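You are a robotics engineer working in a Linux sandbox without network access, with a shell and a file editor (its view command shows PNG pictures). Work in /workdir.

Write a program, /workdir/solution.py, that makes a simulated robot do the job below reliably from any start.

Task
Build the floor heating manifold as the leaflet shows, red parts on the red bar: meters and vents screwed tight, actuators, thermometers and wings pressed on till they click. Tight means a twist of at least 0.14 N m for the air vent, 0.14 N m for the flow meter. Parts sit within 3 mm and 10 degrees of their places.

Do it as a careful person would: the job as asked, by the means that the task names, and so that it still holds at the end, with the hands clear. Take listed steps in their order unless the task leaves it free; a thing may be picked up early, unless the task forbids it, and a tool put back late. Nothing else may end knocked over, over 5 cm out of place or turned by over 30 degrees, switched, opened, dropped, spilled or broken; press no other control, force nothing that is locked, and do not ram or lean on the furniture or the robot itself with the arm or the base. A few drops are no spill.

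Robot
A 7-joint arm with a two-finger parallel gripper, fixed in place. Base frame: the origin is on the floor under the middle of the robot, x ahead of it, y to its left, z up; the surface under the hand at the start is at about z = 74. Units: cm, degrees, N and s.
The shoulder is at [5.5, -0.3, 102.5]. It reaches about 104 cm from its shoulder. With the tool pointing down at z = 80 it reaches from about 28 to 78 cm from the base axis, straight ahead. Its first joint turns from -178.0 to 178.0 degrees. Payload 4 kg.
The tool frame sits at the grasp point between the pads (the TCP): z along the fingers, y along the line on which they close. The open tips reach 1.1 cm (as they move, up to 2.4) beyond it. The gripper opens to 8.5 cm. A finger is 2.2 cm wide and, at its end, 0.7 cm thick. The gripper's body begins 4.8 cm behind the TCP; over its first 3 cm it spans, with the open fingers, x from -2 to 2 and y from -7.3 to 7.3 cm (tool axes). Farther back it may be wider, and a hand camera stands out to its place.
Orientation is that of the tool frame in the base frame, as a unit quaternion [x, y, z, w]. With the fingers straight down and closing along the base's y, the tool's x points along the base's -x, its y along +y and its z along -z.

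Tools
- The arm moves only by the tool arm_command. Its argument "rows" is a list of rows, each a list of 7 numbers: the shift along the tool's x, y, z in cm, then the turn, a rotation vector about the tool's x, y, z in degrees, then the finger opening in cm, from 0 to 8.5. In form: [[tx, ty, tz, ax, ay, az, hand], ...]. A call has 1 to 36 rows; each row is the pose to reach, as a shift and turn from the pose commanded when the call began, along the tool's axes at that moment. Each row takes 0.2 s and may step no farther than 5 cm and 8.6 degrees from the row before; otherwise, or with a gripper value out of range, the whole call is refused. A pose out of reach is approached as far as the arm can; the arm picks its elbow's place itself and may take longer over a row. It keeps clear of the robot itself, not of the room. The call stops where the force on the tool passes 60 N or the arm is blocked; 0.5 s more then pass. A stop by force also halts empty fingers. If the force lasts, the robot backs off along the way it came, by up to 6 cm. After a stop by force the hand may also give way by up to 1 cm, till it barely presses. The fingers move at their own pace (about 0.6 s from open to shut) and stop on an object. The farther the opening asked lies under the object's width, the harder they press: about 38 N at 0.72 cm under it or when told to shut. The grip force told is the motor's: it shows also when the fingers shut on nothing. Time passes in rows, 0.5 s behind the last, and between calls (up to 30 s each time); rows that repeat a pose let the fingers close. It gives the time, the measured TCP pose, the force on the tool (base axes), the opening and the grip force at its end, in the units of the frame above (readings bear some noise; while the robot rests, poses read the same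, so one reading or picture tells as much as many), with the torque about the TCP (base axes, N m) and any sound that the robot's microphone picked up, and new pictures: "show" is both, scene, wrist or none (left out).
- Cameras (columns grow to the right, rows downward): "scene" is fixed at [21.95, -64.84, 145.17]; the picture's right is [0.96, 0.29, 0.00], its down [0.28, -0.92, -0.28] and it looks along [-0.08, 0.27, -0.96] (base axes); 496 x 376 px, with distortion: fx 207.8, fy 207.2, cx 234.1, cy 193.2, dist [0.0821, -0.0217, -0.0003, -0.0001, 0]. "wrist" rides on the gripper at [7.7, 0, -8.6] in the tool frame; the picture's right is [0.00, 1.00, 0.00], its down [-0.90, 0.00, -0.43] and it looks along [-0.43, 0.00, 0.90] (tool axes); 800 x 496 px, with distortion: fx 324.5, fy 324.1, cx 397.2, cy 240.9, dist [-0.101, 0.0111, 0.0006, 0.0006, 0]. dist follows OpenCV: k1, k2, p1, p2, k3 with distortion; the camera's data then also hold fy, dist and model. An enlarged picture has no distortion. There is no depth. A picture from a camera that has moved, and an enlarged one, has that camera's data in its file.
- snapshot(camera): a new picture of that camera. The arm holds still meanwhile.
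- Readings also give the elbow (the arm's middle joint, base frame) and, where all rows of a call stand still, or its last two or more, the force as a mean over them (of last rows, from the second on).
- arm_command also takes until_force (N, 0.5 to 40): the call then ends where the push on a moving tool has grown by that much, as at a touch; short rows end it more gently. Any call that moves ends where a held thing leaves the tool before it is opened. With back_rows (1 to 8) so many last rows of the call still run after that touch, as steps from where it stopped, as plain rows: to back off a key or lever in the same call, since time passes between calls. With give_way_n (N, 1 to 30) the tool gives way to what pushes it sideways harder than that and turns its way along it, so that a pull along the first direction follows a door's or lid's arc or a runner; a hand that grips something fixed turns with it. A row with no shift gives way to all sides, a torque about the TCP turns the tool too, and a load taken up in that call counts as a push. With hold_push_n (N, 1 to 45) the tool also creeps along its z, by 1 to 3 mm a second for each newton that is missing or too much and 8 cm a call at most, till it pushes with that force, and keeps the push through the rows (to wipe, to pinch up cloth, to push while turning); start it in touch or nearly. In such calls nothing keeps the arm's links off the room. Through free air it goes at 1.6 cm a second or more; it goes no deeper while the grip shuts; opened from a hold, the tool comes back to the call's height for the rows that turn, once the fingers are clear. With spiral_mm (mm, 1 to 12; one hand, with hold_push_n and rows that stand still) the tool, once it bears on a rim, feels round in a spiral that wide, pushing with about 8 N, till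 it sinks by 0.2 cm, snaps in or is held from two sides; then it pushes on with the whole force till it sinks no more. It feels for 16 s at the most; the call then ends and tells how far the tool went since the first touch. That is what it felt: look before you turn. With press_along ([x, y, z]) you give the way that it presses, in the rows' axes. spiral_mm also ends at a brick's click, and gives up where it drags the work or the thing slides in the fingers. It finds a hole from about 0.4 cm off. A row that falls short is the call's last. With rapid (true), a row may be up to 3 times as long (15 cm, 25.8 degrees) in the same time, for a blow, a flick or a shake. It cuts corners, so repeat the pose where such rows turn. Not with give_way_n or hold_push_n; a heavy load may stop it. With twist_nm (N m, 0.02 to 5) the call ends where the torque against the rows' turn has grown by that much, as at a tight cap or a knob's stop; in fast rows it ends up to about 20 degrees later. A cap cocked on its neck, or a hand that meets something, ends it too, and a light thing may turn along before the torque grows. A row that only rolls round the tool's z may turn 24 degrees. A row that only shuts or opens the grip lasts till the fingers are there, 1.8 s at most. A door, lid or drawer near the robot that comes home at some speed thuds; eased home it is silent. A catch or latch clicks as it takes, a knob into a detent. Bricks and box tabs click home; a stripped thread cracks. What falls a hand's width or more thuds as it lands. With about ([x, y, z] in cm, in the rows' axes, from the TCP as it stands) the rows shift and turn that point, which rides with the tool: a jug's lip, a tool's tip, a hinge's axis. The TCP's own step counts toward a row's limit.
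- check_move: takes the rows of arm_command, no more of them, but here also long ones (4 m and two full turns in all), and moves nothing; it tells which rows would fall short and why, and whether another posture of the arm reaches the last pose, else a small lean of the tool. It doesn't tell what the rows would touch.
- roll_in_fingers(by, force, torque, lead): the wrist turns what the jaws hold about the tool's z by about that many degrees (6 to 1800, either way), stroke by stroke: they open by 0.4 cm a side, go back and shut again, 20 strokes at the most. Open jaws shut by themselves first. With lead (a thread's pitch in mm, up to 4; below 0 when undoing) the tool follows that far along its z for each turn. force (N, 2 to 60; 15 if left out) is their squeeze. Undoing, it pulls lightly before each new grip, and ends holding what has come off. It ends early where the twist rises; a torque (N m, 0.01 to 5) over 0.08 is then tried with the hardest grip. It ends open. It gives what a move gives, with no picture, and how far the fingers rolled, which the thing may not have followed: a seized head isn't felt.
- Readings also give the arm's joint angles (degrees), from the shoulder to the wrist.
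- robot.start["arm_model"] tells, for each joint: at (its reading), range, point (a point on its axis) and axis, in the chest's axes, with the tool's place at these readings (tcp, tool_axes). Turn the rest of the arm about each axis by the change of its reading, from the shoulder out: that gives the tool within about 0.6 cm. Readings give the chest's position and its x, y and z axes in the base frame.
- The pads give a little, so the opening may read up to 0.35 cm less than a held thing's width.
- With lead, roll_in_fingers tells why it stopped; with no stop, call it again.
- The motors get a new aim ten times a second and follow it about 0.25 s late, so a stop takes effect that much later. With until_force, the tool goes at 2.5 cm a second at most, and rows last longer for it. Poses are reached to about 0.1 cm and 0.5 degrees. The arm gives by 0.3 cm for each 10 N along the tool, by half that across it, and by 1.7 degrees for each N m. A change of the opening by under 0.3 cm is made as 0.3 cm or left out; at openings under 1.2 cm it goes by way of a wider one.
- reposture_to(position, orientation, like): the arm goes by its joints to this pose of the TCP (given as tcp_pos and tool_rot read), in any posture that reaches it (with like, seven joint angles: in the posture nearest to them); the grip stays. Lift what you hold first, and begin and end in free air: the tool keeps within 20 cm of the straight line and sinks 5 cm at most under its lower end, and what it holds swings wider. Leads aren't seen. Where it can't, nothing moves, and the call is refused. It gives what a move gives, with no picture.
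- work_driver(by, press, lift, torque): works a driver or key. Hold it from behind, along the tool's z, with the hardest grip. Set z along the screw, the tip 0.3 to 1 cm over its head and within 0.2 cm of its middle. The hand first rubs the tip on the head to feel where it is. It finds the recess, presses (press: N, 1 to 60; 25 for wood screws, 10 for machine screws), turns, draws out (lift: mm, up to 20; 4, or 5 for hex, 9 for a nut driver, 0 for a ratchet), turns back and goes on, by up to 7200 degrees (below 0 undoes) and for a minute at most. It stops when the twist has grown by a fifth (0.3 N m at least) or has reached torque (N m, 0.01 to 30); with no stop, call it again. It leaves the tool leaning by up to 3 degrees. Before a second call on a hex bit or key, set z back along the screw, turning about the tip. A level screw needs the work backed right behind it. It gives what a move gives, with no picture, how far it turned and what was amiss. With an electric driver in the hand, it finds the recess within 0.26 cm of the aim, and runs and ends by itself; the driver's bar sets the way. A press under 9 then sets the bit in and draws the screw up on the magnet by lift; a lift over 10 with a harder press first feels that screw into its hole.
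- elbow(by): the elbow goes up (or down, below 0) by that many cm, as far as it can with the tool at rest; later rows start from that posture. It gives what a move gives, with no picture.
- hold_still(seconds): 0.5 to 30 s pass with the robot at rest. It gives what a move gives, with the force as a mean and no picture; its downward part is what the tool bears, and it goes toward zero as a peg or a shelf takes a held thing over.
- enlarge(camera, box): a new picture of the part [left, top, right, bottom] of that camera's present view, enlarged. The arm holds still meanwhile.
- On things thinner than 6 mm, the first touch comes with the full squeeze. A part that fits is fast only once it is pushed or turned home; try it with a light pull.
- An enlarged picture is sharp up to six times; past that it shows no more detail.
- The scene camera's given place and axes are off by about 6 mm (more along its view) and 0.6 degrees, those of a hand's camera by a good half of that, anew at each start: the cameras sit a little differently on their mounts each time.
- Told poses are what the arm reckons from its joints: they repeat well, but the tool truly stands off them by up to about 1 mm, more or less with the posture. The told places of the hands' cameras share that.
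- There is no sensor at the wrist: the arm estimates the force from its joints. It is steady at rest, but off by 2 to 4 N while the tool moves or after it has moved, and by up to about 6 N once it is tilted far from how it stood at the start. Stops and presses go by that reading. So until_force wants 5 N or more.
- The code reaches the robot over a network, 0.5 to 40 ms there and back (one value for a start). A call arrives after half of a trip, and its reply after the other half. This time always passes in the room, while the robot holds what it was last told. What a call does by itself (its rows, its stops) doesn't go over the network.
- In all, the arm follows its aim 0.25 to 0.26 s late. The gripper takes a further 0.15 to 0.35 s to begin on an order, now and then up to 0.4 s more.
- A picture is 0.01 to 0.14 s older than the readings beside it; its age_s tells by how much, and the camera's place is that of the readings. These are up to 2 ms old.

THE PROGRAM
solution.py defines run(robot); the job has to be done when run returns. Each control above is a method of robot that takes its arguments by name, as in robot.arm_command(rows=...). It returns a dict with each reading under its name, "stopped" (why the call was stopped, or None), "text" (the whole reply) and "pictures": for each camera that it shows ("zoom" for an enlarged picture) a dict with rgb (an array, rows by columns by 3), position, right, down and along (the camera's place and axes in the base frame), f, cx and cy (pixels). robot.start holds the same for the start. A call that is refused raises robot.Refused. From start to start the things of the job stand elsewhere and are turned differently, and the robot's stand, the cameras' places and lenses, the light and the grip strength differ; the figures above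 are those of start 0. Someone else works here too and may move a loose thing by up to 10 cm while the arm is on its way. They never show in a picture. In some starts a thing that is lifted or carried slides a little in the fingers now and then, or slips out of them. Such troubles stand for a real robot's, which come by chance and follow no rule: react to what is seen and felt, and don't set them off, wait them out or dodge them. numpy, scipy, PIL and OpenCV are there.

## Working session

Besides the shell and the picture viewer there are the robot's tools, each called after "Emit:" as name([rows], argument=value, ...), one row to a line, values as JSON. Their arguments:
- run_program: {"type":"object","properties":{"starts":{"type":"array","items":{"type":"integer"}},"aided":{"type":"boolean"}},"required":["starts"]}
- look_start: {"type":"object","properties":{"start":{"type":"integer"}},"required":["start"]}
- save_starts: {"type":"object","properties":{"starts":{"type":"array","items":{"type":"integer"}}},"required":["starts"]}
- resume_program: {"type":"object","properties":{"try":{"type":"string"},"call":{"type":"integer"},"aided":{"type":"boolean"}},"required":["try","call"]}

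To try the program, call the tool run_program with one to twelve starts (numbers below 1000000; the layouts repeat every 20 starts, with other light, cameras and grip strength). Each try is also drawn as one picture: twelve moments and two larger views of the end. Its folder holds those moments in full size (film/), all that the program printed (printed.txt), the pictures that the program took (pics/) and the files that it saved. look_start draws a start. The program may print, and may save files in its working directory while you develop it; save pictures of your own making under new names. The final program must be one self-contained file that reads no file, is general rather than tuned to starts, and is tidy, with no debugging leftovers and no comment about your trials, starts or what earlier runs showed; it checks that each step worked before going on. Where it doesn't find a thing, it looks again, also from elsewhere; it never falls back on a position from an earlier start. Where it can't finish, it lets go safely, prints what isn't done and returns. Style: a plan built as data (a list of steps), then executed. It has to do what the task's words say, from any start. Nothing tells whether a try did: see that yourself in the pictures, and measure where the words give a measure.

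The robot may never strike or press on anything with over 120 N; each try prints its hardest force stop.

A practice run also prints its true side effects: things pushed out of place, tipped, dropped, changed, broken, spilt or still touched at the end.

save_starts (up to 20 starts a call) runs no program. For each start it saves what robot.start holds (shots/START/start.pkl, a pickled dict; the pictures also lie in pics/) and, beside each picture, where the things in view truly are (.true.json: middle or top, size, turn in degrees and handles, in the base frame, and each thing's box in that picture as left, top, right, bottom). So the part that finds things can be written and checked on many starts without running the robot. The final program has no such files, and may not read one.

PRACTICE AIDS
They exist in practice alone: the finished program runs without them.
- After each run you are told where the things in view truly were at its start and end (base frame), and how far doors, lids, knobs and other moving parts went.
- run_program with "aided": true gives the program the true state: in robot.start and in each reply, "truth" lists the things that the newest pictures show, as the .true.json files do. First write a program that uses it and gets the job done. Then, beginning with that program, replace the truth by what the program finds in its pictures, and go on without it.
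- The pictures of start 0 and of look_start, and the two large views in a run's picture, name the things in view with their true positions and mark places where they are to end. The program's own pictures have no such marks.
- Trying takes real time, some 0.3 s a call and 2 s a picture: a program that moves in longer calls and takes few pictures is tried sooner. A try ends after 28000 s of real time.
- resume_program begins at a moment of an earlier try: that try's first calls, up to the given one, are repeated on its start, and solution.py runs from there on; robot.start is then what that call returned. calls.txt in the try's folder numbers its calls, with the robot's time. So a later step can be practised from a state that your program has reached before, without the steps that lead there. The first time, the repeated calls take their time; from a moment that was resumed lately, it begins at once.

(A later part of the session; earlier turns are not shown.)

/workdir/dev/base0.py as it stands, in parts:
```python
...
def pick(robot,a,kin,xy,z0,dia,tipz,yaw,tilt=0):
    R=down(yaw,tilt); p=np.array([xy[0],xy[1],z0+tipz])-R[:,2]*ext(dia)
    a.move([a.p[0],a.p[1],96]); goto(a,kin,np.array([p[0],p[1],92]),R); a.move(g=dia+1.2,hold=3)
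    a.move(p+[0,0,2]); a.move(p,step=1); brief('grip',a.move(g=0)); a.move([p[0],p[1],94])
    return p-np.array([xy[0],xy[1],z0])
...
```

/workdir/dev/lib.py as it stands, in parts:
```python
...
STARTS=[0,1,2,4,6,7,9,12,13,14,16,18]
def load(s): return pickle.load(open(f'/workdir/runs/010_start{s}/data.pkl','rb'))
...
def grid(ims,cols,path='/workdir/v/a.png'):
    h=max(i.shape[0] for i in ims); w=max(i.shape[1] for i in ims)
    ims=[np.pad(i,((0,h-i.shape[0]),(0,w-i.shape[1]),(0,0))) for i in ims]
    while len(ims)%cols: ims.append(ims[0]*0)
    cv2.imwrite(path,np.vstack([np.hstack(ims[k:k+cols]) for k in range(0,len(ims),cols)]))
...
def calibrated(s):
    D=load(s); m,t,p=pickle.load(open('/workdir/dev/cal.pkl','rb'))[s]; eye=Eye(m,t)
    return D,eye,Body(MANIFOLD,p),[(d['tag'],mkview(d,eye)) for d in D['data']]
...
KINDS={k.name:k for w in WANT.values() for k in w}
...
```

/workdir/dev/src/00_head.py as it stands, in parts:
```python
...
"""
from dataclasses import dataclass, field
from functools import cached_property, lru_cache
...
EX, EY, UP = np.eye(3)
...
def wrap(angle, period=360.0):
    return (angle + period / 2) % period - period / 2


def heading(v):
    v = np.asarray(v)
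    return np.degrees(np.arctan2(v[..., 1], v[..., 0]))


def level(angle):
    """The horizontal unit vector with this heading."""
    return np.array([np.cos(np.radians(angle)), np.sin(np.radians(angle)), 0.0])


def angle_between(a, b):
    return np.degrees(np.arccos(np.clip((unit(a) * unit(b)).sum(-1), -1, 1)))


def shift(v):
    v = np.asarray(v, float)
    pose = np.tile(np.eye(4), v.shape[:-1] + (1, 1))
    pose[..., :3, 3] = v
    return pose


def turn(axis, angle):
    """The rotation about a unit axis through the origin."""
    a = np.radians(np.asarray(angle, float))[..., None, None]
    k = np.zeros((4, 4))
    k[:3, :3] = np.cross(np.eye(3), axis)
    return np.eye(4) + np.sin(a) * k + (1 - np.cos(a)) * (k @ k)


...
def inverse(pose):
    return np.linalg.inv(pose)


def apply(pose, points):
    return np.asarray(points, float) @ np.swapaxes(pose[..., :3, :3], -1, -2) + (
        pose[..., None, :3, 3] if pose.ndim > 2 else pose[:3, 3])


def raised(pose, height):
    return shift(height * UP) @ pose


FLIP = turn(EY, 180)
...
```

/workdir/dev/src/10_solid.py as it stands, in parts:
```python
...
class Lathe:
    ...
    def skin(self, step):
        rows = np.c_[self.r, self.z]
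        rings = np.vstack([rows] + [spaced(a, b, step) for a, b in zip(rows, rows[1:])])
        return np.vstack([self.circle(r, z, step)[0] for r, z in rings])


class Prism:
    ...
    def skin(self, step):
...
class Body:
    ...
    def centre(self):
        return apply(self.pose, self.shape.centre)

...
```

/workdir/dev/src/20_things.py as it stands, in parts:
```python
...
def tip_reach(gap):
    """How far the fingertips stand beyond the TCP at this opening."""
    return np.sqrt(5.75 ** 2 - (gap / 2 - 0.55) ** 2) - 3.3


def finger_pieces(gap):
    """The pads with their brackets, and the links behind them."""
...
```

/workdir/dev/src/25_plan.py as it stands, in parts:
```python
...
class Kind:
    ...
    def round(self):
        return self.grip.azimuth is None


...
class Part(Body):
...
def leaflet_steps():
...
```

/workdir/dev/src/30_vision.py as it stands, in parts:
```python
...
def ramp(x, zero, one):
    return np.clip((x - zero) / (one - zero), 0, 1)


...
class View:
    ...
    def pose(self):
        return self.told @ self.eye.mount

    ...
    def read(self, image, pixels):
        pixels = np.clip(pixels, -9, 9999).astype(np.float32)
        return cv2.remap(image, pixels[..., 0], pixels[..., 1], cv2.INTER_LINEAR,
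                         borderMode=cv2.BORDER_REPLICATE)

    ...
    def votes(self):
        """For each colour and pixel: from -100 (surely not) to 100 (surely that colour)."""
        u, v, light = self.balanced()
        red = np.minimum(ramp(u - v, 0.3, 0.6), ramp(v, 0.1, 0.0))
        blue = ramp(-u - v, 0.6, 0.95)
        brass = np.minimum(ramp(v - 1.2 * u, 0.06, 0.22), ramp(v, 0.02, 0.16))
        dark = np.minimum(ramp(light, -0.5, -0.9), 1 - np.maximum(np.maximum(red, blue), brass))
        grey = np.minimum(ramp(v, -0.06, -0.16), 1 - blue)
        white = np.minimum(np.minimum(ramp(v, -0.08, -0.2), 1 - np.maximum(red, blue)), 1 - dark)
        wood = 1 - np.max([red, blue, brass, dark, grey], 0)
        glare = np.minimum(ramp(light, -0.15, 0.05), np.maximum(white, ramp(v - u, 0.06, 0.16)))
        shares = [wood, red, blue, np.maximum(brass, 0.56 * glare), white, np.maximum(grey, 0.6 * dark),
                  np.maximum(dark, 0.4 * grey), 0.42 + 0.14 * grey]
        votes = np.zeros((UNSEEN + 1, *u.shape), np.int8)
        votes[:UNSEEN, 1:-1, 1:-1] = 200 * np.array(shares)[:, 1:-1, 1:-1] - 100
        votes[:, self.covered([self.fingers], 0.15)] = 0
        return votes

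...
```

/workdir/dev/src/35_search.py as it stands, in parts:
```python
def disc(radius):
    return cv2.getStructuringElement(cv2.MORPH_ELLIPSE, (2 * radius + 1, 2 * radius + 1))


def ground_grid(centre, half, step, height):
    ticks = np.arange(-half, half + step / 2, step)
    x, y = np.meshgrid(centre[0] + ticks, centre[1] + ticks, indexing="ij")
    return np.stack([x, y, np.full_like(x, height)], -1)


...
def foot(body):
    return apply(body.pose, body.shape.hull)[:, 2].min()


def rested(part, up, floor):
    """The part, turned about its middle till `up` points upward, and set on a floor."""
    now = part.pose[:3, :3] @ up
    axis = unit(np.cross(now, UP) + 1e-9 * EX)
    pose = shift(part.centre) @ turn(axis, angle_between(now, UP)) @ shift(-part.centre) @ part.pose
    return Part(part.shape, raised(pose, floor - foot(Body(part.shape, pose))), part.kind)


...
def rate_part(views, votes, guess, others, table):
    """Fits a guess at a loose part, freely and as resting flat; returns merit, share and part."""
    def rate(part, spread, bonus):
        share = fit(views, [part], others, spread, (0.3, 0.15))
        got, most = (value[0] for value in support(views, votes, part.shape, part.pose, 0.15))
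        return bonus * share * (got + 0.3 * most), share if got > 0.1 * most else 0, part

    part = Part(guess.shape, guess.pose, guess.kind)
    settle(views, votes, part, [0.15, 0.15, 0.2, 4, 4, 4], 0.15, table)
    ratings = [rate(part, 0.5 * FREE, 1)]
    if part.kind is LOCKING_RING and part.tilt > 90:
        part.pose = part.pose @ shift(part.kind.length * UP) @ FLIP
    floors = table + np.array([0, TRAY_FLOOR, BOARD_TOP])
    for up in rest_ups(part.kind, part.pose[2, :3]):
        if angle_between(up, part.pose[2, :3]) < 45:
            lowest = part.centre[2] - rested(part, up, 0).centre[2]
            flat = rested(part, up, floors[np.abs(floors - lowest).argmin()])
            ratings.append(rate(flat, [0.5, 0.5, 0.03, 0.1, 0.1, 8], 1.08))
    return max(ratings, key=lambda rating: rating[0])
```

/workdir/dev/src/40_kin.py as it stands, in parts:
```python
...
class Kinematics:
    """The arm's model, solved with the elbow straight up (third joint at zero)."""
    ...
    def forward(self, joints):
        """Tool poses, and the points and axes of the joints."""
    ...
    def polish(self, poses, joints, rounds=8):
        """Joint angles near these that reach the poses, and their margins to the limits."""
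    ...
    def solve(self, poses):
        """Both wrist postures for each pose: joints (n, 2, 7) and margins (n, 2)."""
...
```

View /workdir/v/a.png

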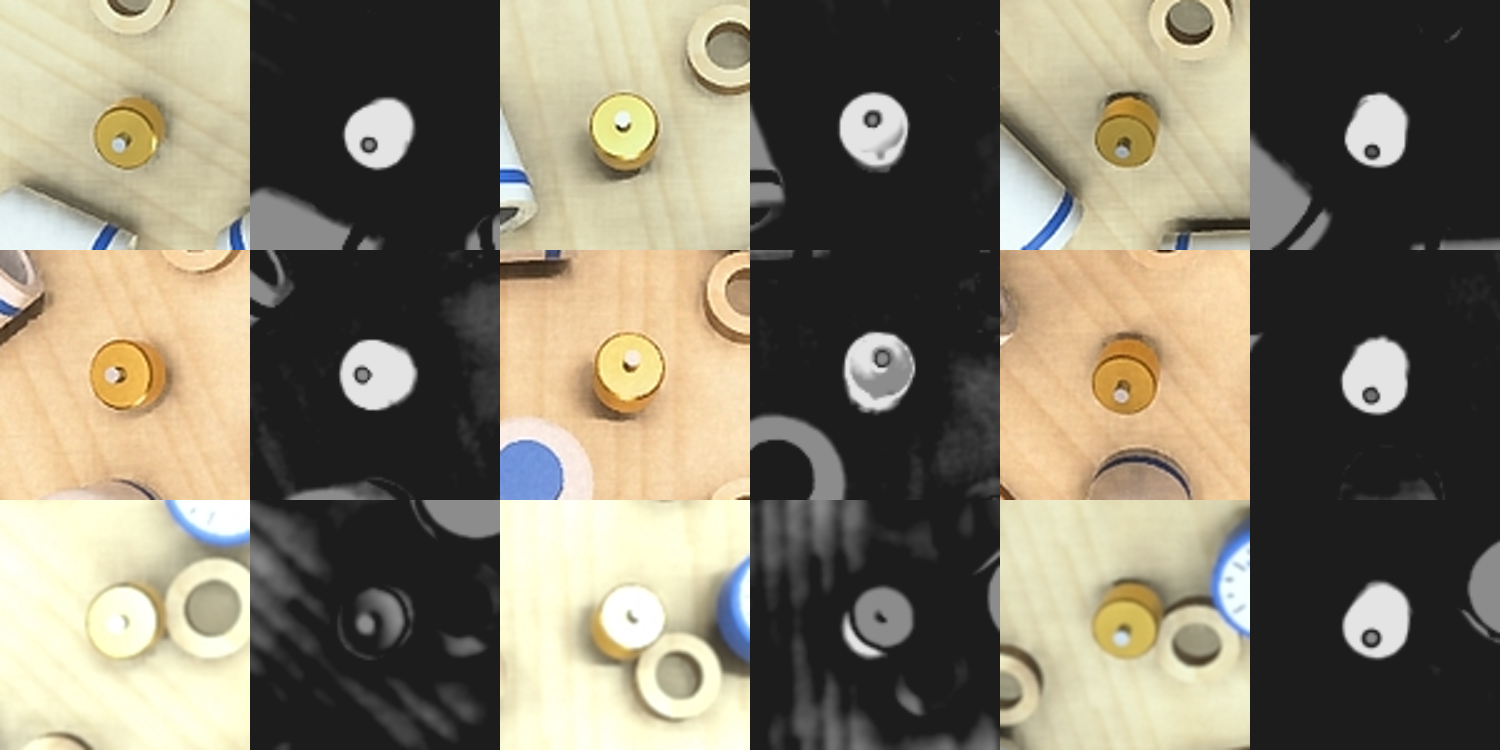

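```bash
cd /workdir; python - <<'E'
s=open('/workdir/dev/src/35_search.py').read()
s=s.replace("        if angle_between(up, part.pose[2, :3]) < 45:","        if up[2] == 1 or angle_between(up, part.pose[2, :3]) < 45:")
open('/workdir/dev/src/35_search.py','w').write(s)
s=open('/workdir/dev/src/30_vision.py').read()
s=s.replace("""        shares = [wood, red, blue, np.maximum(brass, 0.56 * glare), white,""","""        burnt = ramp(cv2.blur(self.rgb[..., :2].min(-1), (3, 3)).astype(np.float32), 232, 244)
        brass = np.max([brass, 0.56 * glare, 0.51 * burnt], 0)
        shares = [wood, red, blue, brass, white,""")
s=s.replace("""white, np.maximum(grey, 0.6 * dark),
                  np.maximum(dark, 0.4 * grey), 0.42 + 0.14 * grey]""","""white, np.maximum(grey, 0.6 * dark), np.maximum(dark, 0.4 * grey),
                  0.42 + 0.14 * grey]""")
open('/workdir/dev/src/30_vision.py','w').write(s)
E
python dev/t4.py
```

```text
0 7.2s n 15 med [ 0.02 -0.08  0.01  0.  ] mad [0.04 0.08 0.04 0.  ] 
1 6.1s n 15 med [0.01 0.11 0.01 0.  ] mad [0.05 0.11 0.03 0.  ] 
2 6.3s n 15 med [ 0.01  0.09 -0.02  0.  ] mad [0.03 0.09 0.02 0.  ] 
4 6.4s n 15 med [0.19 0.04 0.01 0.  ] mad [0.19 0.04 0.03 0.  ] 
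6 5.2s n 15 med [0.03 0.04 0.02 0.  ] mad [0.03 0.05 0.02 0.  ] 
7 5.7s n 15 med [-0.09 -0.02  0.01  0.  ] mad [0.09 0.03 0.03 0.  ] 
9 6.8s n 15 med [-0.05 -0.08  0.02  0.  ] mad [0.05 0.08 0.02 0.  ]  [flow meter [-0.09 -0.07 -0.19] tilt 96/88 sh 0.93]
12 6.3s n 15 med [-0.2  -0.04  0.03  0.  ] mad [0.2  0.12 0.03 0.  ]  [blue thermometer [-0.24  0.03  0.26] tilt 1/0 sh 0.88] [valve insert [-0.24  0.04  0.26] tilt 2/0 sh 0.80]
13 6.1s n 15 med [ 0.03 -0.13  0.09  0.01] mad [0.08 0.13 0.09 0.3 ]  [locking ring [ 0.01 -0.21  0.3 ] tilt 6/0 sh 0.76] [blue wing [ 0.03 -0.14  0.36] tilt 85/86 sh 0.86]
14 5.6s n 15 med [-0.04 -0.01  0.    0.  ] mad [0.04 0.04 0.01 0.  ]  [flow meter [-0.07  0.07 -0.18] tilt 96/88 sh 0.93]
16 5.9s n 15 med [-0.13 -0.08 -0.    0.  ] mad [0.13 0.08 0.03 0.  ] 
18 6.6s n 15 med [ 0.15 -0.09 -0.03  0.  ] mad [0.15 0.09 0.03 0.  ] 
```

```bash
cd /workdir; cat > dev/src/45_relief.py <<'E'
# ---------------------------------------------------------------------------------------------
# Free space and grasps. The hand always comes and leaves straight from above.
# ---------------------------------------------------------------------------------------------

class Relief:
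    """The heights of the things on a floor, as seen from above."""
    STEP = 0.125

    def __init__(self, points, floor):
        self.corner = points[:, :2].min(0) - 10
        cells = ((points[:, :2] - self.corner) / self.STEP).astype(int)
        self.heights = np.full((cells.max(0) + 84) // 4 * 4, floor, np.float32)
        np.maximum.at(self.heights, tuple(cells.T), points[:, 2].astype(np.float32))
        self.widened = {}

    def top(self, points, margin):
        """The highest thing within the margin of each point's plumb line."""
        pool = 1 if margin < 1 else 4
        if margin not in self.widened:
            pooled = self.heights.reshape(len(self.heights) // pool, pool, -1, pool).max((1, 3))
            self.widened[margin] = cv2.dilate(pooled, disc(round(margin / self.STEP / pool)))
        heights = self.widened[margin]
        i, j = (np.clip((points[..., k] - self.corner[k]) / (self.STEP * pool), 0, size - 1).astype(np.int32)
                for k, size in enumerate(heights.shape))
        return heights[i, j]

    def headroom(self, poses, points, margin):
        """For each pose: how far these points of the hand could still sink."""
        room = np.zeros(len(poses))
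        for start in range(0, len(poses), 200):
            placed = apply(poses[start:start + 200], points)
            room[start:start + 200] = (placed[..., 2] - self.top(placed, margin)).min(1)
        return room

    def grade(self, poses, width, opening):
        """How freely the hand fits at each pose: from 0 (not at all) to 3."""
        grades, alive = np.zeros(len(poses), int), np.arange(len(poses))
        pads, links, body = hand_points(opening)
        closing = shift((tip_reach(width) - tip_reach(opening)) * UP)
        for margins in CLEARANCES:
            for points, (beside, below) in zip((apply(closing, pads), links, body), margins):
                alive = alive[self.headroom(poses[alive], points, beside) > below]
            grades[alive] += 1
        return grades


CLEARANCES = (((0.125, 0.1), (0.25, 0.2), (1.0, 0.6)),
              ((0.25, 0.18), (0.5, 0.5), (1.5, 1.0)),
              ((0.5, 0.25), (1.0, 1.0), (2.5, 2.0)))


@lru_cache(maxsize=64)
def hand_points(opening):
    """Points on the pads, on the links and on the body of the hand, in the tool frame."""
    return [np.vstack([piece.skin(step) for piece in pieces])
            for pieces, step in zip((*finger_pieces(opening), HAND_BODY), (0.45, 1.0, 1.8))]


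def surface(bodies):
    return np.vstack([apply(body.pose, body.shape.skin) for body in bodies])


@dataclass(eq=False)
class Grasp:
    """The tool's pose in a part's frame, the part's width there, and the opening to come with."""
    pose: np.ndarray
    width: float
    opening: float
    cost: float


def pad_hold(poses, width, contacts):
    """How well the pads cover the points of contact, for tool poses in the part's frame."""
    x, _, z = np.moveaxis(apply(inverse(poses), contacts), -1, 0)
    inset = np.minimum(1.1 - np.abs(x), tip_reach(width) - z)
    return np.minimum(inset.max(1), 0.6) + 0.3 * np.clip(inset / 0.3, 0, 1).mean(1)


def make_grasps(frames, width, contacts, depths, offsets):
    """Grasps about frames whose origin lies between the pads, with their costs."""
    slides = shift([[offset, 0, depth - tip_reach(width)] for depth in depths for offset in offsets])
    poses = (frames.reshape(-1, 1, 4, 4) @ slides).reshape(-1, 4, 4)
    return [Grasp(pose, width, min(width + spare, 8.5), 8 * (0.9 - hold) + extra)
            for pose, hold in zip(poses, pad_hold(poses, width, contacts)) if hold > 0.2
            for spare, extra in ((1.5, 0), (0.7, 0.3))]


def top_grasps(kind):
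    """Grasps along the part's axis, by which it can be mounted."""
    grip = kind.grip
    azimuths = np.arange(0, 360, 10 if kind.round else 180)
    contacts = np.linspace(grip.low, grip.high, 9)[:, None] * UP
    rises = [rise for rise in (0, 0.3, 0.55) if kind.tip + rise < grip.high - 0.25]
    return make_grasps(turn(UP, azimuths) @ shift(kind.tip * UP) @ FLIP, grip.width, contacts,
                       [-rise for rise in rises], [0])


def side_grasps(part, pitches):
    """Grasps across the part's axis, with the hand pitched against that axis by these angles."""
    grip = part.kind.side_grip or part.kind.grip
    azimuths = heading(part.pose[2, :3]) + np.array([0, 180, 12, -12, 192, 168])
    if grip.azimuth is not None:
        fitting = [a for a in azimuths if abs(wrap(a - grip.azimuth, 180)) < 14]
        azimuths = np.array(fitting or [grip.azimuth, grip.azimuth + 180])
    elif part.tilt < 20:
        azimuths = np.arange(0, 360, 30)
    middle, span = (grip.low + grip.high) / 2, grip.high - grip.low
    anchors = middle + span * np.array([0, 0.25, -0.25] if span > 1 else [0])
    frames = (turn(UP, azimuths)[:, None, None] @ shift(anchors[:, None] * UP)[:, None]
              @ turn(EY, pitches) @ FLIP).reshape(-1, 4, 4)
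    frames = frames[angle_between((part.pose @ frames)[:, :3, 2], -UP) < 68]
    contacts = np.linspace(grip.low, grip.high, 9)[:, None] * UP
    return make_grasps(frames, grip.width, contacts, (0.3, 0.6), (0, 0.5, -0.5))


def end_grasps(part):
    """Grasps from end to end, by which a lying part can be moved."""
    middle = shift(part.kind.length / 2 * UP)
    azimuths = heading(part.pose[2, :3]) + np.array([0, 20, -20])
    frames = turn(UP, azimuths)[:, None] @ middle @ turn(EY, -90) @ turn(UP, [90, -90])
    grasps = make_grasps(frames, part.kind.length, middle[None, :3, 3], (0.3, 0.55, 0.8), (0, 0.4, -0.4))
    return [replace(grasp, cost=grasp.cost + 2) for grasp in grasps]


def stance(kind, grasp, tilt):
    """A part's pose over the origin at this tilt, rolled so that the hand is on top."""
    up = np.sin(np.radians(tilt)) * level(heading(-grasp.pose[:3, 2])) + np.cos(np.radians(tilt)) * UP
    return rested(Part(kind.shape, shift(-kind.shape.centre), kind), up, 0).pose


def grade_grasps(relief, poses, grasps):
    """The relief's grades for grasps, each at its own pose."""
    grades = np.zeros(len(grasps), int)
    sizes = np.array([(grasp.width, grasp.opening) for grasp in grasps]).reshape(-1, 2)
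    for size in np.unique(sizes, axis=0):
        some = (sizes == size).all(1)
        grades[some] = relief.grade(poses[some], *size)
    return grades


@dataclass(eq=False)
class Move:
    """A grasp, and the pose in which it is to leave the part."""
    part: Part
    grasp: Grasp
    goal: np.ndarray
    cost: float


class Planner:
    """Finds moves for one part among all that stands around it."""
    GRADE_COSTS = np.array([np.inf, 4.0, 1.5, 0.0])

    def __init__(self, kinematics, room, part):
        self.kinematics, self.room, self.part = kinematics, room, part
        self.without, self.around = room.relief(without=part), room.relief()

    def tool_costs(self, relief, poses, grasps, sweep=0):
        """What it costs to have the hand at these poses; infinite where it cannot be."""
        grades = grade_grasps(relief, poses, grasps)
        for roll in np.linspace(-sweep, sweep, 6) if sweep else ():
            grades = np.minimum(grades, grade_grasps(relief, poses @ turn(UP, roll), grasps))
        costs = self.GRADE_COSTS[grades] + [grasp.cost for grasp in grasps]
        costs += 12 * np.abs(poses[:, 2, 1]) + (angle_between(poses[:, :3, 2], -UP) / 45) ** 2
        best = np.argsort(costs)[:400]
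        best, reach = best[np.isfinite(costs[best])], np.full(len(poses), np.inf)
        if len(best):
            reach[best] = self.kinematics.postures(poses[best], relief, HOVER, sweep)[1].min(1)
        return costs + reach

    def picks(self, part, relief, grasps):
        """The grasps that are free at this part, cheapest first, with their full costs."""
        if not grasps:
            return []
        costs = self.tool_costs(relief, part.pose @ np.array([grasp.pose for grasp in grasps]), grasps)
        return [replace(grasps[i], cost=costs[i]) for i in np.argsort(costs) if np.isfinite(costs[i])]

    def mount(self, step):
        """The best move from standing upright to the step's seat, or None."""
        part, seat = self.part, step.seat(self.room.manifold)
        picks = self.picks(part, self.around, top_grasps(part.kind))
        yaws = step.turns or range(0, 360, 15)
        if not step.turns:
            picks = first_of_each(picks, lambda grasp: round(grasp.pose[2, 3], 2))
        moves = [Move(part, grasp, seat @ turn(UP, yaw), 0) for grasp in picks for yaw in yaws]
        return self.cheapest(moves, self.without, STROKE / 2 if step.fixing == "screw" else 0)

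    def cheapest(self, moves, relief, sweep=0):
        """Rates where these moves end; returns the best, or None."""
        if not moves:
            return None
        grasps = [replace(move.grasp, opening=move.grasp.width + RELEASE) for move in moves]
        poses = np.array([move.goal @ move.grasp.pose for move in moves])
        costs = self.tool_costs(relief, poses, grasps, sweep) + [move.cost for move in moves]
        return replace(moves[costs.argmin()], cost=costs.min()) if np.isfinite(costs.min()) else None

    def standing_grasps(self, part):
        """Side grasps with which the part could be set upright on a bare floor."""
        pitches = np.arange(30, 71, 5) if part.tilt > 70 else np.arange(0, 51, 10)
        grasps = side_grasps(part, np.unique(np.r_[pitches, -pitches]))
        poses = np.array([grasp.pose for grasp in grasps]).reshape(-1, 4, 4)
        grades = grade_grasps(Relief(part.shape.skin, 0), poses, grasps)
        return [replace(grasp, cost=grasp.cost + 0.5 * self.GRADE_COSTS[grade]
                        + (angle_between(grasp.pose[:3, 2], -UP) / 45) ** 2)
                for grasp, grade in zip(grasps, grades) if grade]

    def set_downs(self, grasp, tilt, spots):
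        attitude = stance(self.part.kind, grasp, tilt)
        return [Move(self.part, grasp, shift(spot) @ turn(UP, yaw) @ attitude, cost)
                for spot, cost in spots for yaw in range(0, 360, 20)]

    def stand_up(self):
        """The best move that sets the part upright on a free spot, or None."""
        kind = self.part.kind
        picks = self.picks(self.part, self.around, self.standing_grasps(self.part))
        picks = first_of_each(picks, lambda grasp: round(grasp.pose[2, 0], 2))[:4]
        spots = self.room.free_spots(self.without, self.part, np.ptp(kind.shape.hull[:, 0]) / 2)
        return self.cheapest([move for grasp in picks for move in self.set_downs(grasp, 0, spots)],
                             self.without)

    def shift_over(self):
        """The best move that lays the part where it can be stood up from, or None."""
        part, kind = self.part, self.part.kind
        tilt = min((tilt for tilt in kind.rests if 0 < tilt < 180), key=lambda tilt: abs(tilt - part.tilt))
        picks = self.picks(part, self.around, side_grasps(part, np.arange(-165, 181, 15)) + end_grasps(part))
        spots = self.room.free_spots(self.without, part, kind.shape.radius)
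        for grasp in first_of_each(picks, lambda grasp: (grasp.width, round(grasp.pose[2, 2], 1)))[:4]:
            moves = self.set_downs(grasp, tilt, spots)
            grasps = self.standing_grasps(Part(kind.shape, stance(kind, grasp, tilt), kind))
            grasps = sorted(grasps, key=lambda standing: standing.cost)[:120]
            for move in moves:
                lying = Part(kind.shape, move.goal, kind)
                move.cost += min([pick.cost for pick in self.picks(lying, self.without, grasps[::6])],
                                 default=np.inf)
            if move := self.cheapest([move for move in moves if np.isfinite(move.cost)], self.without):
                return move
        return None

    def next_move(self, step):
        """The move that brings the part nearest to its seat, or None."""
        upright = self.part.tilt < 8
        for extra, plan in ((0, lambda: upright and self.mount(step)), (20, self.stand_up),
                            (40, lambda: not upright and self.shift_over())):
            if move := plan():
                return replace(move, cost=move.cost + extra)
        return None


HOVER, RELEASE, STROKE = 6.0, 1.0, 100


def first_of_each(items, key):
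    firsts = {}
    for item in items:
        firsts.setdefault(key(item), item)
    return list(firsts.values())


class Room:
    """What is known about the things on the table."""

    def __init__(self, table):
        self.table, self.manifold, self.leaflet = table, None, None
        self.trays, self.loose, self.mounted, self.rag = {}, [], [], np.zeros((0, 3))

    def solids(self, without=None):
        """The things that hide others, and whose colours are accounted for."""
        things = [self.manifold, self.leaflet, *self.mounted, *self.loose]
        return [thing for thing in things if thing is not None and thing is not without]

    def relief(self, without=None):
        """Everything that the hand has to keep clear of, the robot's own column included."""
        column = ground_grid((0, 0), 13, 0.5, 110).reshape(-1, 3)
        rag = (self.rag[:, None] + ground_grid((0, 0), 0.4, 0.2, 2).reshape(-1, 3)).reshape(-1, 3)
        things = [*self.solids(without), *self.trays.values()]
        return Relief(np.vstack([column[np.hypot(*column[:, :2].T) < 13], rag,
                                 *[surface([thing]) for thing in things]]), self.table)

    def free_spots(self, relief, part, radius):
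        """A few bare spots for a part, best in a tray and near it, with their costs."""
        corners = np.vstack([apply(thing.pose, thing.shape.hull)[:, :2] for thing in
                             (self.manifold, self.leaflet, *self.trays.values())]).astype(np.float32)
        known = cv2.convexHull(corners)
        spots = ground_grid(part.centre, 80, 1, 0).reshape(-1, 3)
        spots[:, 2] = relief.top(spots, 0.125)
        in_tray = np.abs(spots[:, 2] - self.table - TRAY_FLOOR) < 0.1
        free = ((in_tray | (spots[:, 2] < self.table + 0.1))
                & (relief.top(spots, float(np.ceil(radius + 0.7))) < spots[:, 2] + 0.1)
                & (relief.top(spots, float(np.ceil(radius + 2.5))) < spots[:, 2] + 1.0))
        free[free] = [cv2.pointPolygonTest(known, tuple(spot[:2]), True) > 4 for spot in spots[free]]
        spots, in_tray = spots[free], in_tray[free]
        costs = 0.06 * np.linalg.norm(spots - part.centre, axis=1) + 3 * ~in_tray + sum(
            0.7 * (relief.top(spots, float(np.ceil(radius + more))) > spots[:, 2] + 1.0) for more in (4, 6))
        chosen = []
        while len(chosen) < 6 and len(spots):
            chosen.append((spots[costs.argmin()], costs.min()))
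            apart = np.linalg.norm(spots - chosen[-1][0], axis=1) > 6
            spots, costs = spots[apart], costs[apart]
        return chosen


E
python - <<'E'
s=open('/workdir/dev/src/40_kin.py').read().rstrip()+'''

    def headroom(self, joints, relief):
        """How far the wrist and the forearm are above the things under them."""
        points = self.forward(joints)[1]
        arm = points[:, 5:6] + np.linspace(0, 1, 5)[:, None] * (points[:, 3:4] - points[:, 5:6])
        return (arm[..., 2] - relief.top(arm, 7.0)).min(1) - 7

    def postures(self, poses, relief, rise=0.0, sweep=0.0):
        """Both postures for each pose, with their costs; infinite for those that cannot be used.

        The tool must also be able to rise from there, and to roll by `sweep` either way.
        """
        joints, margins = self.solve(poses)
        joints, margins = joints.reshape(-1, 7), margins.ravel()
        if rise:
            higher, room = self.polish(np.repeat(raised(poses, rise), 2, 0), joints)
            margins = np.minimum(margins, room) - 99 * (np.abs(higher - joints).max(1) > 35)
        margins = np.minimum(margins, self.limits[6, 1] - np.abs(joints[:, 6]) - 2 * sweep)
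        usable = (margins > 4) & (self.headroom(joints, relief) > 0.5)
        costs = 3 * ramp(margins, 20, 4) + 3 * ramp(np.abs(joints[:, 5]), 25, 5) + (joints[:, 6] / 160) ** 2
        return joints.reshape(-1, 2, 7), np.where(usable, costs, np.inf).reshape(-1, 2)


'''
open('/workdir/dev/src/40_kin.py','w').write(s)
s=open('/workdir/dev/src/00_head.py').read()
s=s.replace("from dataclasses import dataclass, field","from dataclasses import dataclass, replace")
open('/workdir/dev/src/00_head.py','w').write(s)
E
cat > dev/t10.py <<'E'
exec(open('/workdir/dev/lib.py').read())
big=pickle.load(open('dev/big.pkl','rb')); P=pickle.load(open('dev/parts.pkl','rb'))
def mkroom(s):
    D,eye,man,V=calibrated(s); room=Room(man.pose[2,3]); room.manifold=man; room.leaflet=Body(LEAFLET,big[s][0])
    room.trays={c:Body(TRAY[c],p) for c,p in zip((RED,BLUE),big[s][1])}; room.rag=np.array(big[s][2]).reshape(-1,3)
    room.loose=[Part(KINDS[n].shape,p,KINDS[n]) for side,n,p in P[s]]
    for b in room.trays.values(): b.pose[2,3]=room.table
    for p in room.loose: p.pose=raised(p.pose,room.table-74)
    return Kinematics(D['start']),room
if __name__=='__main__':
  for s in (STARTS if len(sys.argv)<2 else map(int,sys.argv[1:])):
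    kin,room=mkroom(s); t0=time.time(); out=[]
    for step in leaflet_steps():
        for k in range(4):
            moves=[m for p in room.loose if p.kind is step.kind and (m:=Planner(kin,room,p).next_move(step))]
            if not moves: out.append('!!NONE %s %s'%(step.kind.name,[(p.centre.round(1),round(p.tilt)) for p in room.loose if p.kind is step.kind])); break
            m=min(moves,key=lambda m:m.cost); a=m.part.pose@m.grasp.pose; b=m.goal@m.grasp.pose
            sg=lambda T:int(angle_between(T[:3,2],-UP)*np.sign(T[2,0]))
            m.part.pose=m.goal
            if m.goal[2,3]>room.table+5:
                room.loose.remove(m.part); room.mounted.append(m.part)
                if m.cost>5: out.append('%s M%.0f'%(step.kind.name.split()[-1][:4],m.cost))
                break
            out.append('%s %s%.0f(%d,%d)'%(step.kind.name.split()[-1][:4],'R' if m.part.tilt>5 else 'S',m.cost-(40 if m.part.tilt>5 else 20),sg(a),sg(b)))
    print(s,'%.0fs'%(time.time()-t0),' '.join(out),flush=True)
E
timeout 550 python dev/t10.py 0 1
```

```text
0 24s mete S8(-37,59) mete S10(-37,59) mete M9 mete S9(51,-45) mete M8 vent S11(-25,64) vent S16(-23,69) actu S2(9,9) actu S6(55,-35) actu R10(30,29) actu S4(49,-40) ther S1(-34,9) !!NONE red wing [(array([49.5, -5.8, 75.5]), 101)] wing R9(11,10) wing S7(60,-40)
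1 16s mete S8(44,-35) mete S10(57,-40) mete S20(-38,59) ring S3(9,9) vent S5(-35,54) vent S7(-35,54) wing R9(4,3) wing S7(61,-40) wing S13(-41,59)
```

```bash
cd /workdir; (timeout 550 python dev/t10.py 2 4 6 7 9 > v/o1.txt &  timeout 550 python dev/t10.py 12 13 14 16 18 > v/o2.txt; wait); cat v/o1.txt v/o2.txt
```

```text
2 59s mete S7(-42,54) mete S6(-42,54) mete M6 mete S26(-34,64) inse S2(10,9) inse S3(9,9) vent S4(49,-40) vent S12(-19,69) actu S2(19,19) actu S2(19,19) actu S2(19,19) actu S2(19,19) actu S2(19,19) actu S2(19,19) actu S2(19,19) actu S2(19,19) actu S2(19,19) actu S2(19,19) actu S2(19,19) actu S2(19,19) wing S9(-46,54) !!NONE blue wing [(array([ 28.1, -73.8,  74.9]), 101)]
4 32s mete S5(-41,54) mete S9(-32,64) !!NONE flow meter [(array([ 78. , -25.5,  75.1]), 97)] ring S3(10,9) vent S11(-19,69) actu S7(44,-45) actu R6(14,14) actu S5(49,-40) actu R8(14,14) actu S5(49,-40) ther S1(34,-10) !!NONE red wing [(array([ 74.1, -15.1,  75.6]), 89)] !!NONE blue wing [(array([ 31.7, -71.7,  74.9]), 101)]
6 19s !!NONE flow meter [(array([23. , 73.7, 75.1]), 97), (array([19.5, 61.4, 75.7]), 97), (array([10. , 73.2, 75.7]), 97)] !!NONE flow meter [(array([23. , 73.7, 75.1]), 97), (array([19.5, 61.4, 75.7]), 97), (array([10. , 73.2, 75.7]), 97)] !!NONE flow meter [(array([23. , 73.7, 75.1]), 97), (array([19.5, 61.4, 75.7]), 97), (array([10. , 73.2, 75.7]), 97)] vent S11(-35,54) vent S14(-36,54) wing R11(-4,-3) wing S7(61,-40) wing S12(-45,54)
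7 27s mete S10(52,-45) mete R15(-8,-8) mete S8(-42,54) !!NONE flow meter [(array([ 68.6, -15.6,  75.7]), 97)] inse S3(-8,-19) actu S6(45,-45) actu S13(-20,69) actu S13(-27,64) actu S1(9,9) actu S1(9,9) actu S1(9,9) wing R9(3,3) wing S7(61,-40)
9 30s mete S8(-41,54) !!NONE flow meter [(array([65.5, 20.7, 75.7]), 97), (array([63.2, 31.7, 75.7]), 97)] !!NONE flow meter [(array([65.5, 20.7, 75.7]), 97), (array([63.2, 31.7, 75.7]), 97)] inse S3(20,19) vent S4(-40,49) vent R6(0,0) vent S4(54,-35) actu R9(14,14) actu S5(44,-45) actu R11(29,29) actu S5(44,-45) !!NONE red wing [(array([45.1, 29.6, 75.6]), 101)] !!NONE blue wing [(array([ 45.1, -43.3,  75.6]), 101)]
12 21s mete S13(-36,59) mete S14(51,-45) !!NONE flow meter [(array([65.5, 35.8, 75.9]), 97)] vent S5(-35,54) vent S7(-29,59) actu S1(10,9) actu S6(-35,54) actu S5(50,-40) ther S1(10,9) wing S15(-40,59) !!NONE blue wing [(array([ 68.9, -41.3,  75.3]), 84)]
13 27s mete S7(-41,54) mete S7(-40,54) mete R14(14,7) mete S7(-42,54) vent S7(46,-40) vent S10(-25,64) actu S5(45,-45) actu R8(0,0) actu S4(54,-35) ther S1(-34,9) wing S12(56,-45) !!NONE blue wing [(array([ 64.6, -32. ,  75.4]), 86)]
14 26s mete S7(-29,49) mete S12(-37,59) mete S4(0,0) mete S3(0,0) mete S3(0,0) ring M5 ring S3(9,9) inse S4(54,-35) vent S10(-34,54) vent R6(0,0) vent S4(49,-40) actu S7(40,-50) actu S6(-35,54) !!NONE red wing [(array([ 0.2, 58.7, 75.6]), 101)] wing R24(10,-10) wing S7(61,-40)
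16 70s mete S10(-47,49) mete S11(56,-40) mete M8 mete R17(-7,6) mete S6(57,-40) mete M5 inse S3(20,19) vent S5(50,-39) vent R9(20,0) vent S4(54,-35) actu S6(55,-35) actu S3(29,29) actu S3(29,29) actu S3(29,29) actu S3(29,29) actu S3(29,29) actu S3(29,29) actu S3(29,29) actu S3(29,29) actu S3(29,29) actu S3(29,29) actu S3(29,29) wing S10(-46,54) wing S0(9,9) wing S0(9,9) wing S0(9,9) wing S0(9,9)
18 49s mete S18(-38,59) !!NONE flow meter [(array([ 70.8, -34.1,  75.1]), 97), (array([ 78.1, -11.8,  75.7]), 91)] !!NONE flow meter [(array([ 70.8, -34.1,  75.1]), 97), (array([ 78.1, -11.8,  75.7]), 91)] ring S5(20,19) inse S2(9,9) vent S4(49,-40) vent S6(50,-40) actu S1(10,9) actu S1(9,9) actu S1(9,9) actu S1(9,9) actu S1(9,9) actu S1(9,9) actu S1(9,9) actu S1(9,9) actu S1(9,9) actu S1(9,9) actu S1(9,9) actu S1(9,9) !!NONE red wing [(array([ 63.1, -15.5,  75. ]), 101)] !!NONE blue wing [(array([  5.9, -59.1,  75.6]), 101)]
```

```bash
cd /workdir; cat > dev/t11.py <<'E'
__name__='x'; exec(open('/workdir/dev/t10.py').read())
def why(s,xy,ims):
    kin,room=mkroom(s); p=min(room.loose,key=lambda p:np.linalg.norm(p.centre[:2]-xy)); 
    if 'wing' in p.kind.name: room.loose=[q for q in room.loose if 'wing' in q.kind.name]
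    pl=Planner(kin,room,p); msg=''
    for name,G in (('stand',pl.standing_grasps(p)),('side',side_grasps(p,np.arange(-165,181,15))),('end',end_grasps(p))):
        poses=p.pose@np.array([g.pose for g in G]); gr=grade_grasps(pl.around,poses,G)
        n=np.zeros(3,int)
        for g,T in zip(G,poses):
            pts=hand_points(g.opening)
            ok=[pl.around.headroom(T[None],q,m[0])[0]>m[1] for q,m in zip(pts,CLEARANCES[0])]; n+=np.cumprod(ok)
        msg+=' %s n=%d pads/links/body %s ik %d;'%(name,len(G),n,len(pl.picks(p,pl.around,G)))
    print(s,p.kind.name,p.centre,'r %.0f'%np.hypot(*p.centre[:2]),'foot %.2f'%(foot(p)-room.table),msg,'spots',len(room.free_spots(pl.without,p,p.shape.radius)))
    g=ground_grid(p.centre,12,0.1,0); h=pl.around.top(g,0.125)-room.table
    ims.append(cv2.applyColorMap((np.sqrt(np.clip(h/12,0,1))*255).astype(np.uint8),cv2.COLORMAP_JET)[::-1,::-1])
ims=[]
for s,*xy in [(0,49.5,-5.8),(2,28,-74),(4,78,-25.5),(4,74,-15),(4,31.7,-71.7),(6,23,73.7),(6,19.5,61.4),(6,10,73),(7,68.6,-15.6),(9,65.5,20.7),(9,63.2,31.7),(9,45.1,29.6),(9,45,-43),(12,65.5,35.8),(12,69,-41),(13,64.6,-32),(14,0,58.7),(18,70.8,-34),(18,78,-12),(18,63,-15),(18,6,-59)]: why(s,np.array(xy),ims)
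grid(ims,7)
for s in STARTS:
    kin,room=mkroom(s); print(s,[int(np.hypot(*st.seat(room.manifold)[:2,3])) for st in leaflet_steps()])
E
python dev/t11.py
```

```text
0 red wing [49.5  -5.77 75.51] r 50 foot 0.60  stand n=236 pads/links/body [0 0 0] ik 0; side n=432 pads/links/body [0 0 0] ik 0; end n=108 pads/links/body [44 44 44] ik 28; spots 6
2 blue wing [ 28.14 -73.79  74.93] r 79 foot -0.03  stand n=236 pads/links/body [10  8  6] ik 5; side n=432 pads/links/body [106 106  99] ik 23; end n=108 pads/links/body [12 12 12] ik 12; spots 6
4 flow meter [ 77.95 -25.54  75.09] r 82 foot 0.02  stand n=1080 pads/links/body [281 281 169] ik 0; side n=2016 pads/links/body [1016  988  873] ik 189; end n=108 pads/links/body [54 54 54] ik 0; spots 6
4 red wing [ 74.07 -15.07  75.58] r 76 foot 0.70  stand n=284 pads/links/body [0 0 0] ik 0; side n=432 pads/links/body [16 16 14] ik 0; end n=108 pads/links/body [10 10 10] ik 6; spots 6
4 blue wing [ 31.65 -71.67  74.93] r 78 foot -0.01  stand n=236 pads/links/body [37 37 16] ik 0; side n=432 pads/links/body [130 130 114] ik 14; end n=108 pads/links/body [12 12 12] ik 0; spots 6
6 flow meter [22.98 73.69 75.14] r 77 foot 0.01  stand n=1080 pads/links/body [254 150   6] ik 0; side n=2016 pads/links/body [946 872 651] ik 214; end n=108 pads/links/body [54 54 54] ik 0; spots 6
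6 flow meter [19.45 61.41 75.74] r 64 foot 0.60  stand n=1080 pads/links/body [62 58 18] ik 0; side n=2016 pads/links/body [608 604 467] ik 283; end n=108 pads/links/body [44 44 41] ik 6; spots 6
6 flow meter [10.01 73.24 75.74] r 74 foot 0.60  stand n=1080 pads/links/body [0 0 0] ik 0; side n=2016 pads/links/body [26 26 26] ik 0; end n=108 pads/links/body [0 0 0] ik 0; spots 6
7 flow meter [ 68.65 -15.61  75.7 ] r 70 foot 0.60  stand n=1080 pads/links/body [0 0 0] ik 0; side n=1944 pads/links/body [30 30 26] ik 0; end n=108 pads/links/body [34 34 34] ik 8; spots 6
9 flow meter [65.51 20.73 75.73] r 69 foot 0.60  stand n=1080 pads/links/body [0 0 0] ik 0; side n=1944 pads/links/body [30 30 30] ik 0; end n=108 pads/links/body [0 0 0] ik 0; spots 6
9 flow meter [63.16 31.69 75.72] r 71 foot 0.58  stand n=1080 pads/links/body [0 0 0] ik 0; side n=2016 pads/links/body [18 18 18] ik 0; end n=108 pads/links/body [0 0 0] ik 0; spots 6
9 red wing [45.1  29.62 75.57] r 54 foot 0.57  stand n=236 pads/links/body [0 0 0] ik 0; side n=432 pads/links/body [0 0 0] ik 0; end n=108 pads/links/body [0 0 0] ik 0; spots 6
9 blue wing [ 45.07 -43.3   75.57] r 63 foot 0.57  stand n=236 pads/links/body [2 2 0] ik 0; side n=432 pads/links/body [42 42 39] ik 11; end n=108 pads/links/body [0 0 0] ik 0; spots 6
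12 flow meter [65.49 35.82 75.89] r 75 foot 0.60  stand n=1080 pads/links/body [0 0 0] ik 0; side n=1944 pads/links/body [20 20 20] ik 0; end n=108 pads/links/body [54 54 54] ik 14; spots 6
12 blue wing [ 68.89 -41.28  75.25] r 80 foot 0.02  stand n=142 pads/links/body [1 1 1] ik 0; side n=216 pads/links/body [18 18 18] ik 0; end n=108 pads/links/body [0 0 0] ik 0; spots 6
13 blue wing [ 64.63 -32.04  75.41] r 72 foot 0.17  stand n=142 pads/links/body [17 17 15] ik 0; side n=216 pads/links/body [64 64 63] ik 6; end n=108 pads/links/body [60 60 60] ik 38; spots 6
14 red wing [ 0.2  58.66 75.58] r 59 foot 0.58  stand n=236 pads/links/body [0 0 0] ik 0; side n=432 pads/links/body [0 0 0] ik 0; end n=108 pads/links/body [0 0 0] ik 0; spots 6
18 flow meter [ 70.75 -34.13  75.12] r 79 foot -0.02  stand n=1080 pads/links/body [230 120   0] ik 0; side n=1944 pads/links/body [918 862 577] ik 271; end n=108 pads/links/body [54 50 50] ik 0; spots 6
18 flow meter [ 78.13 -11.84  75.68] r 79 foot 0.45  stand n=1080 pads/links/body [57 57 13] ik 0; side n=1944 pads/links/body [190 190 150] ik 65; end n=108 pads/links/body [38 38 38] ik 0; spots 6
18 red wing [ 63.06 -15.46  75.04] r 65 foot 0.03  stand n=236 pads/links/body [0 0 0] ik 0; side n=432 pads/links/body [14 14 14] ik 0; end n=108 pads/links/body [0 0 0] ik 0; spots 6
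18 blue wing [  5.93 -59.09  75.61] r 59 foot 0.59  stand n=236 pads/links/body [0 0 0] ik 0; side n=432 pads/links/body [0 0 0] ik 0; end n=108 pads/links/body [0 0 0] ik 0; spots 6
0 [51, 51, 53, 51, 51, 53, 61, 61, 62, 55, 64, 61, 61, 62, 50, 60, 50, 60]
1 [50, 55, 60, 50, 55, 60, 50, 55, 60, 66, 66, 50, 55, 60, 45, 45, 40, 39]
2 [61, 56, 51, 61, 56, 51, 62, 58, 53, 46, 47, 62, 58, 53, 66, 68, 72, 73]
4 [56, 52, 48, 56, 52, 48, 62, 58, 54, 43, 50, 62, 58, 54, 61, 66, 66, 71]
6 [47, 46, 46, 47, 46, 46, 57, 56, 56, 47, 57, 57, 56, 56, 48, 58, 50, 59]
7 [55, 50, 45, 55, 50, 45, 56, 52, 47, 39, 42, 56, 52, 47, 60, 62, 65, 67]
9 [50, 51, 53, 50, 51, 53, 60, 61, 63, 55, 64, 60, 61, 63, 49, 59, 49, 59]
12 [61, 56, 51, 61, 56, 51, 59, 54, 49, 46, 44, 59, 54, 49, 66, 65, 71, 70]
13 [54, 49, 44, 54, 49, 44, 53, 48, 43, 39, 38, 53, 48, 43, 59, 59, 65, 64]
14 [50, 49, 50, 50, 49, 50, 60, 59, 60, 51, 61, 60, 59, 60, 50, 60, 51, 61]
16 [53, 54, 56, 53, 54, 56, 63, 64, 65, 58, 67, 63, 64, 65, 52, 62, 52, 62]
18 [58, 58, 59, 58, 58, 59, 48, 48, 49, 60, 51, 48, 48, 49, 58, 48, 58, 49]
```

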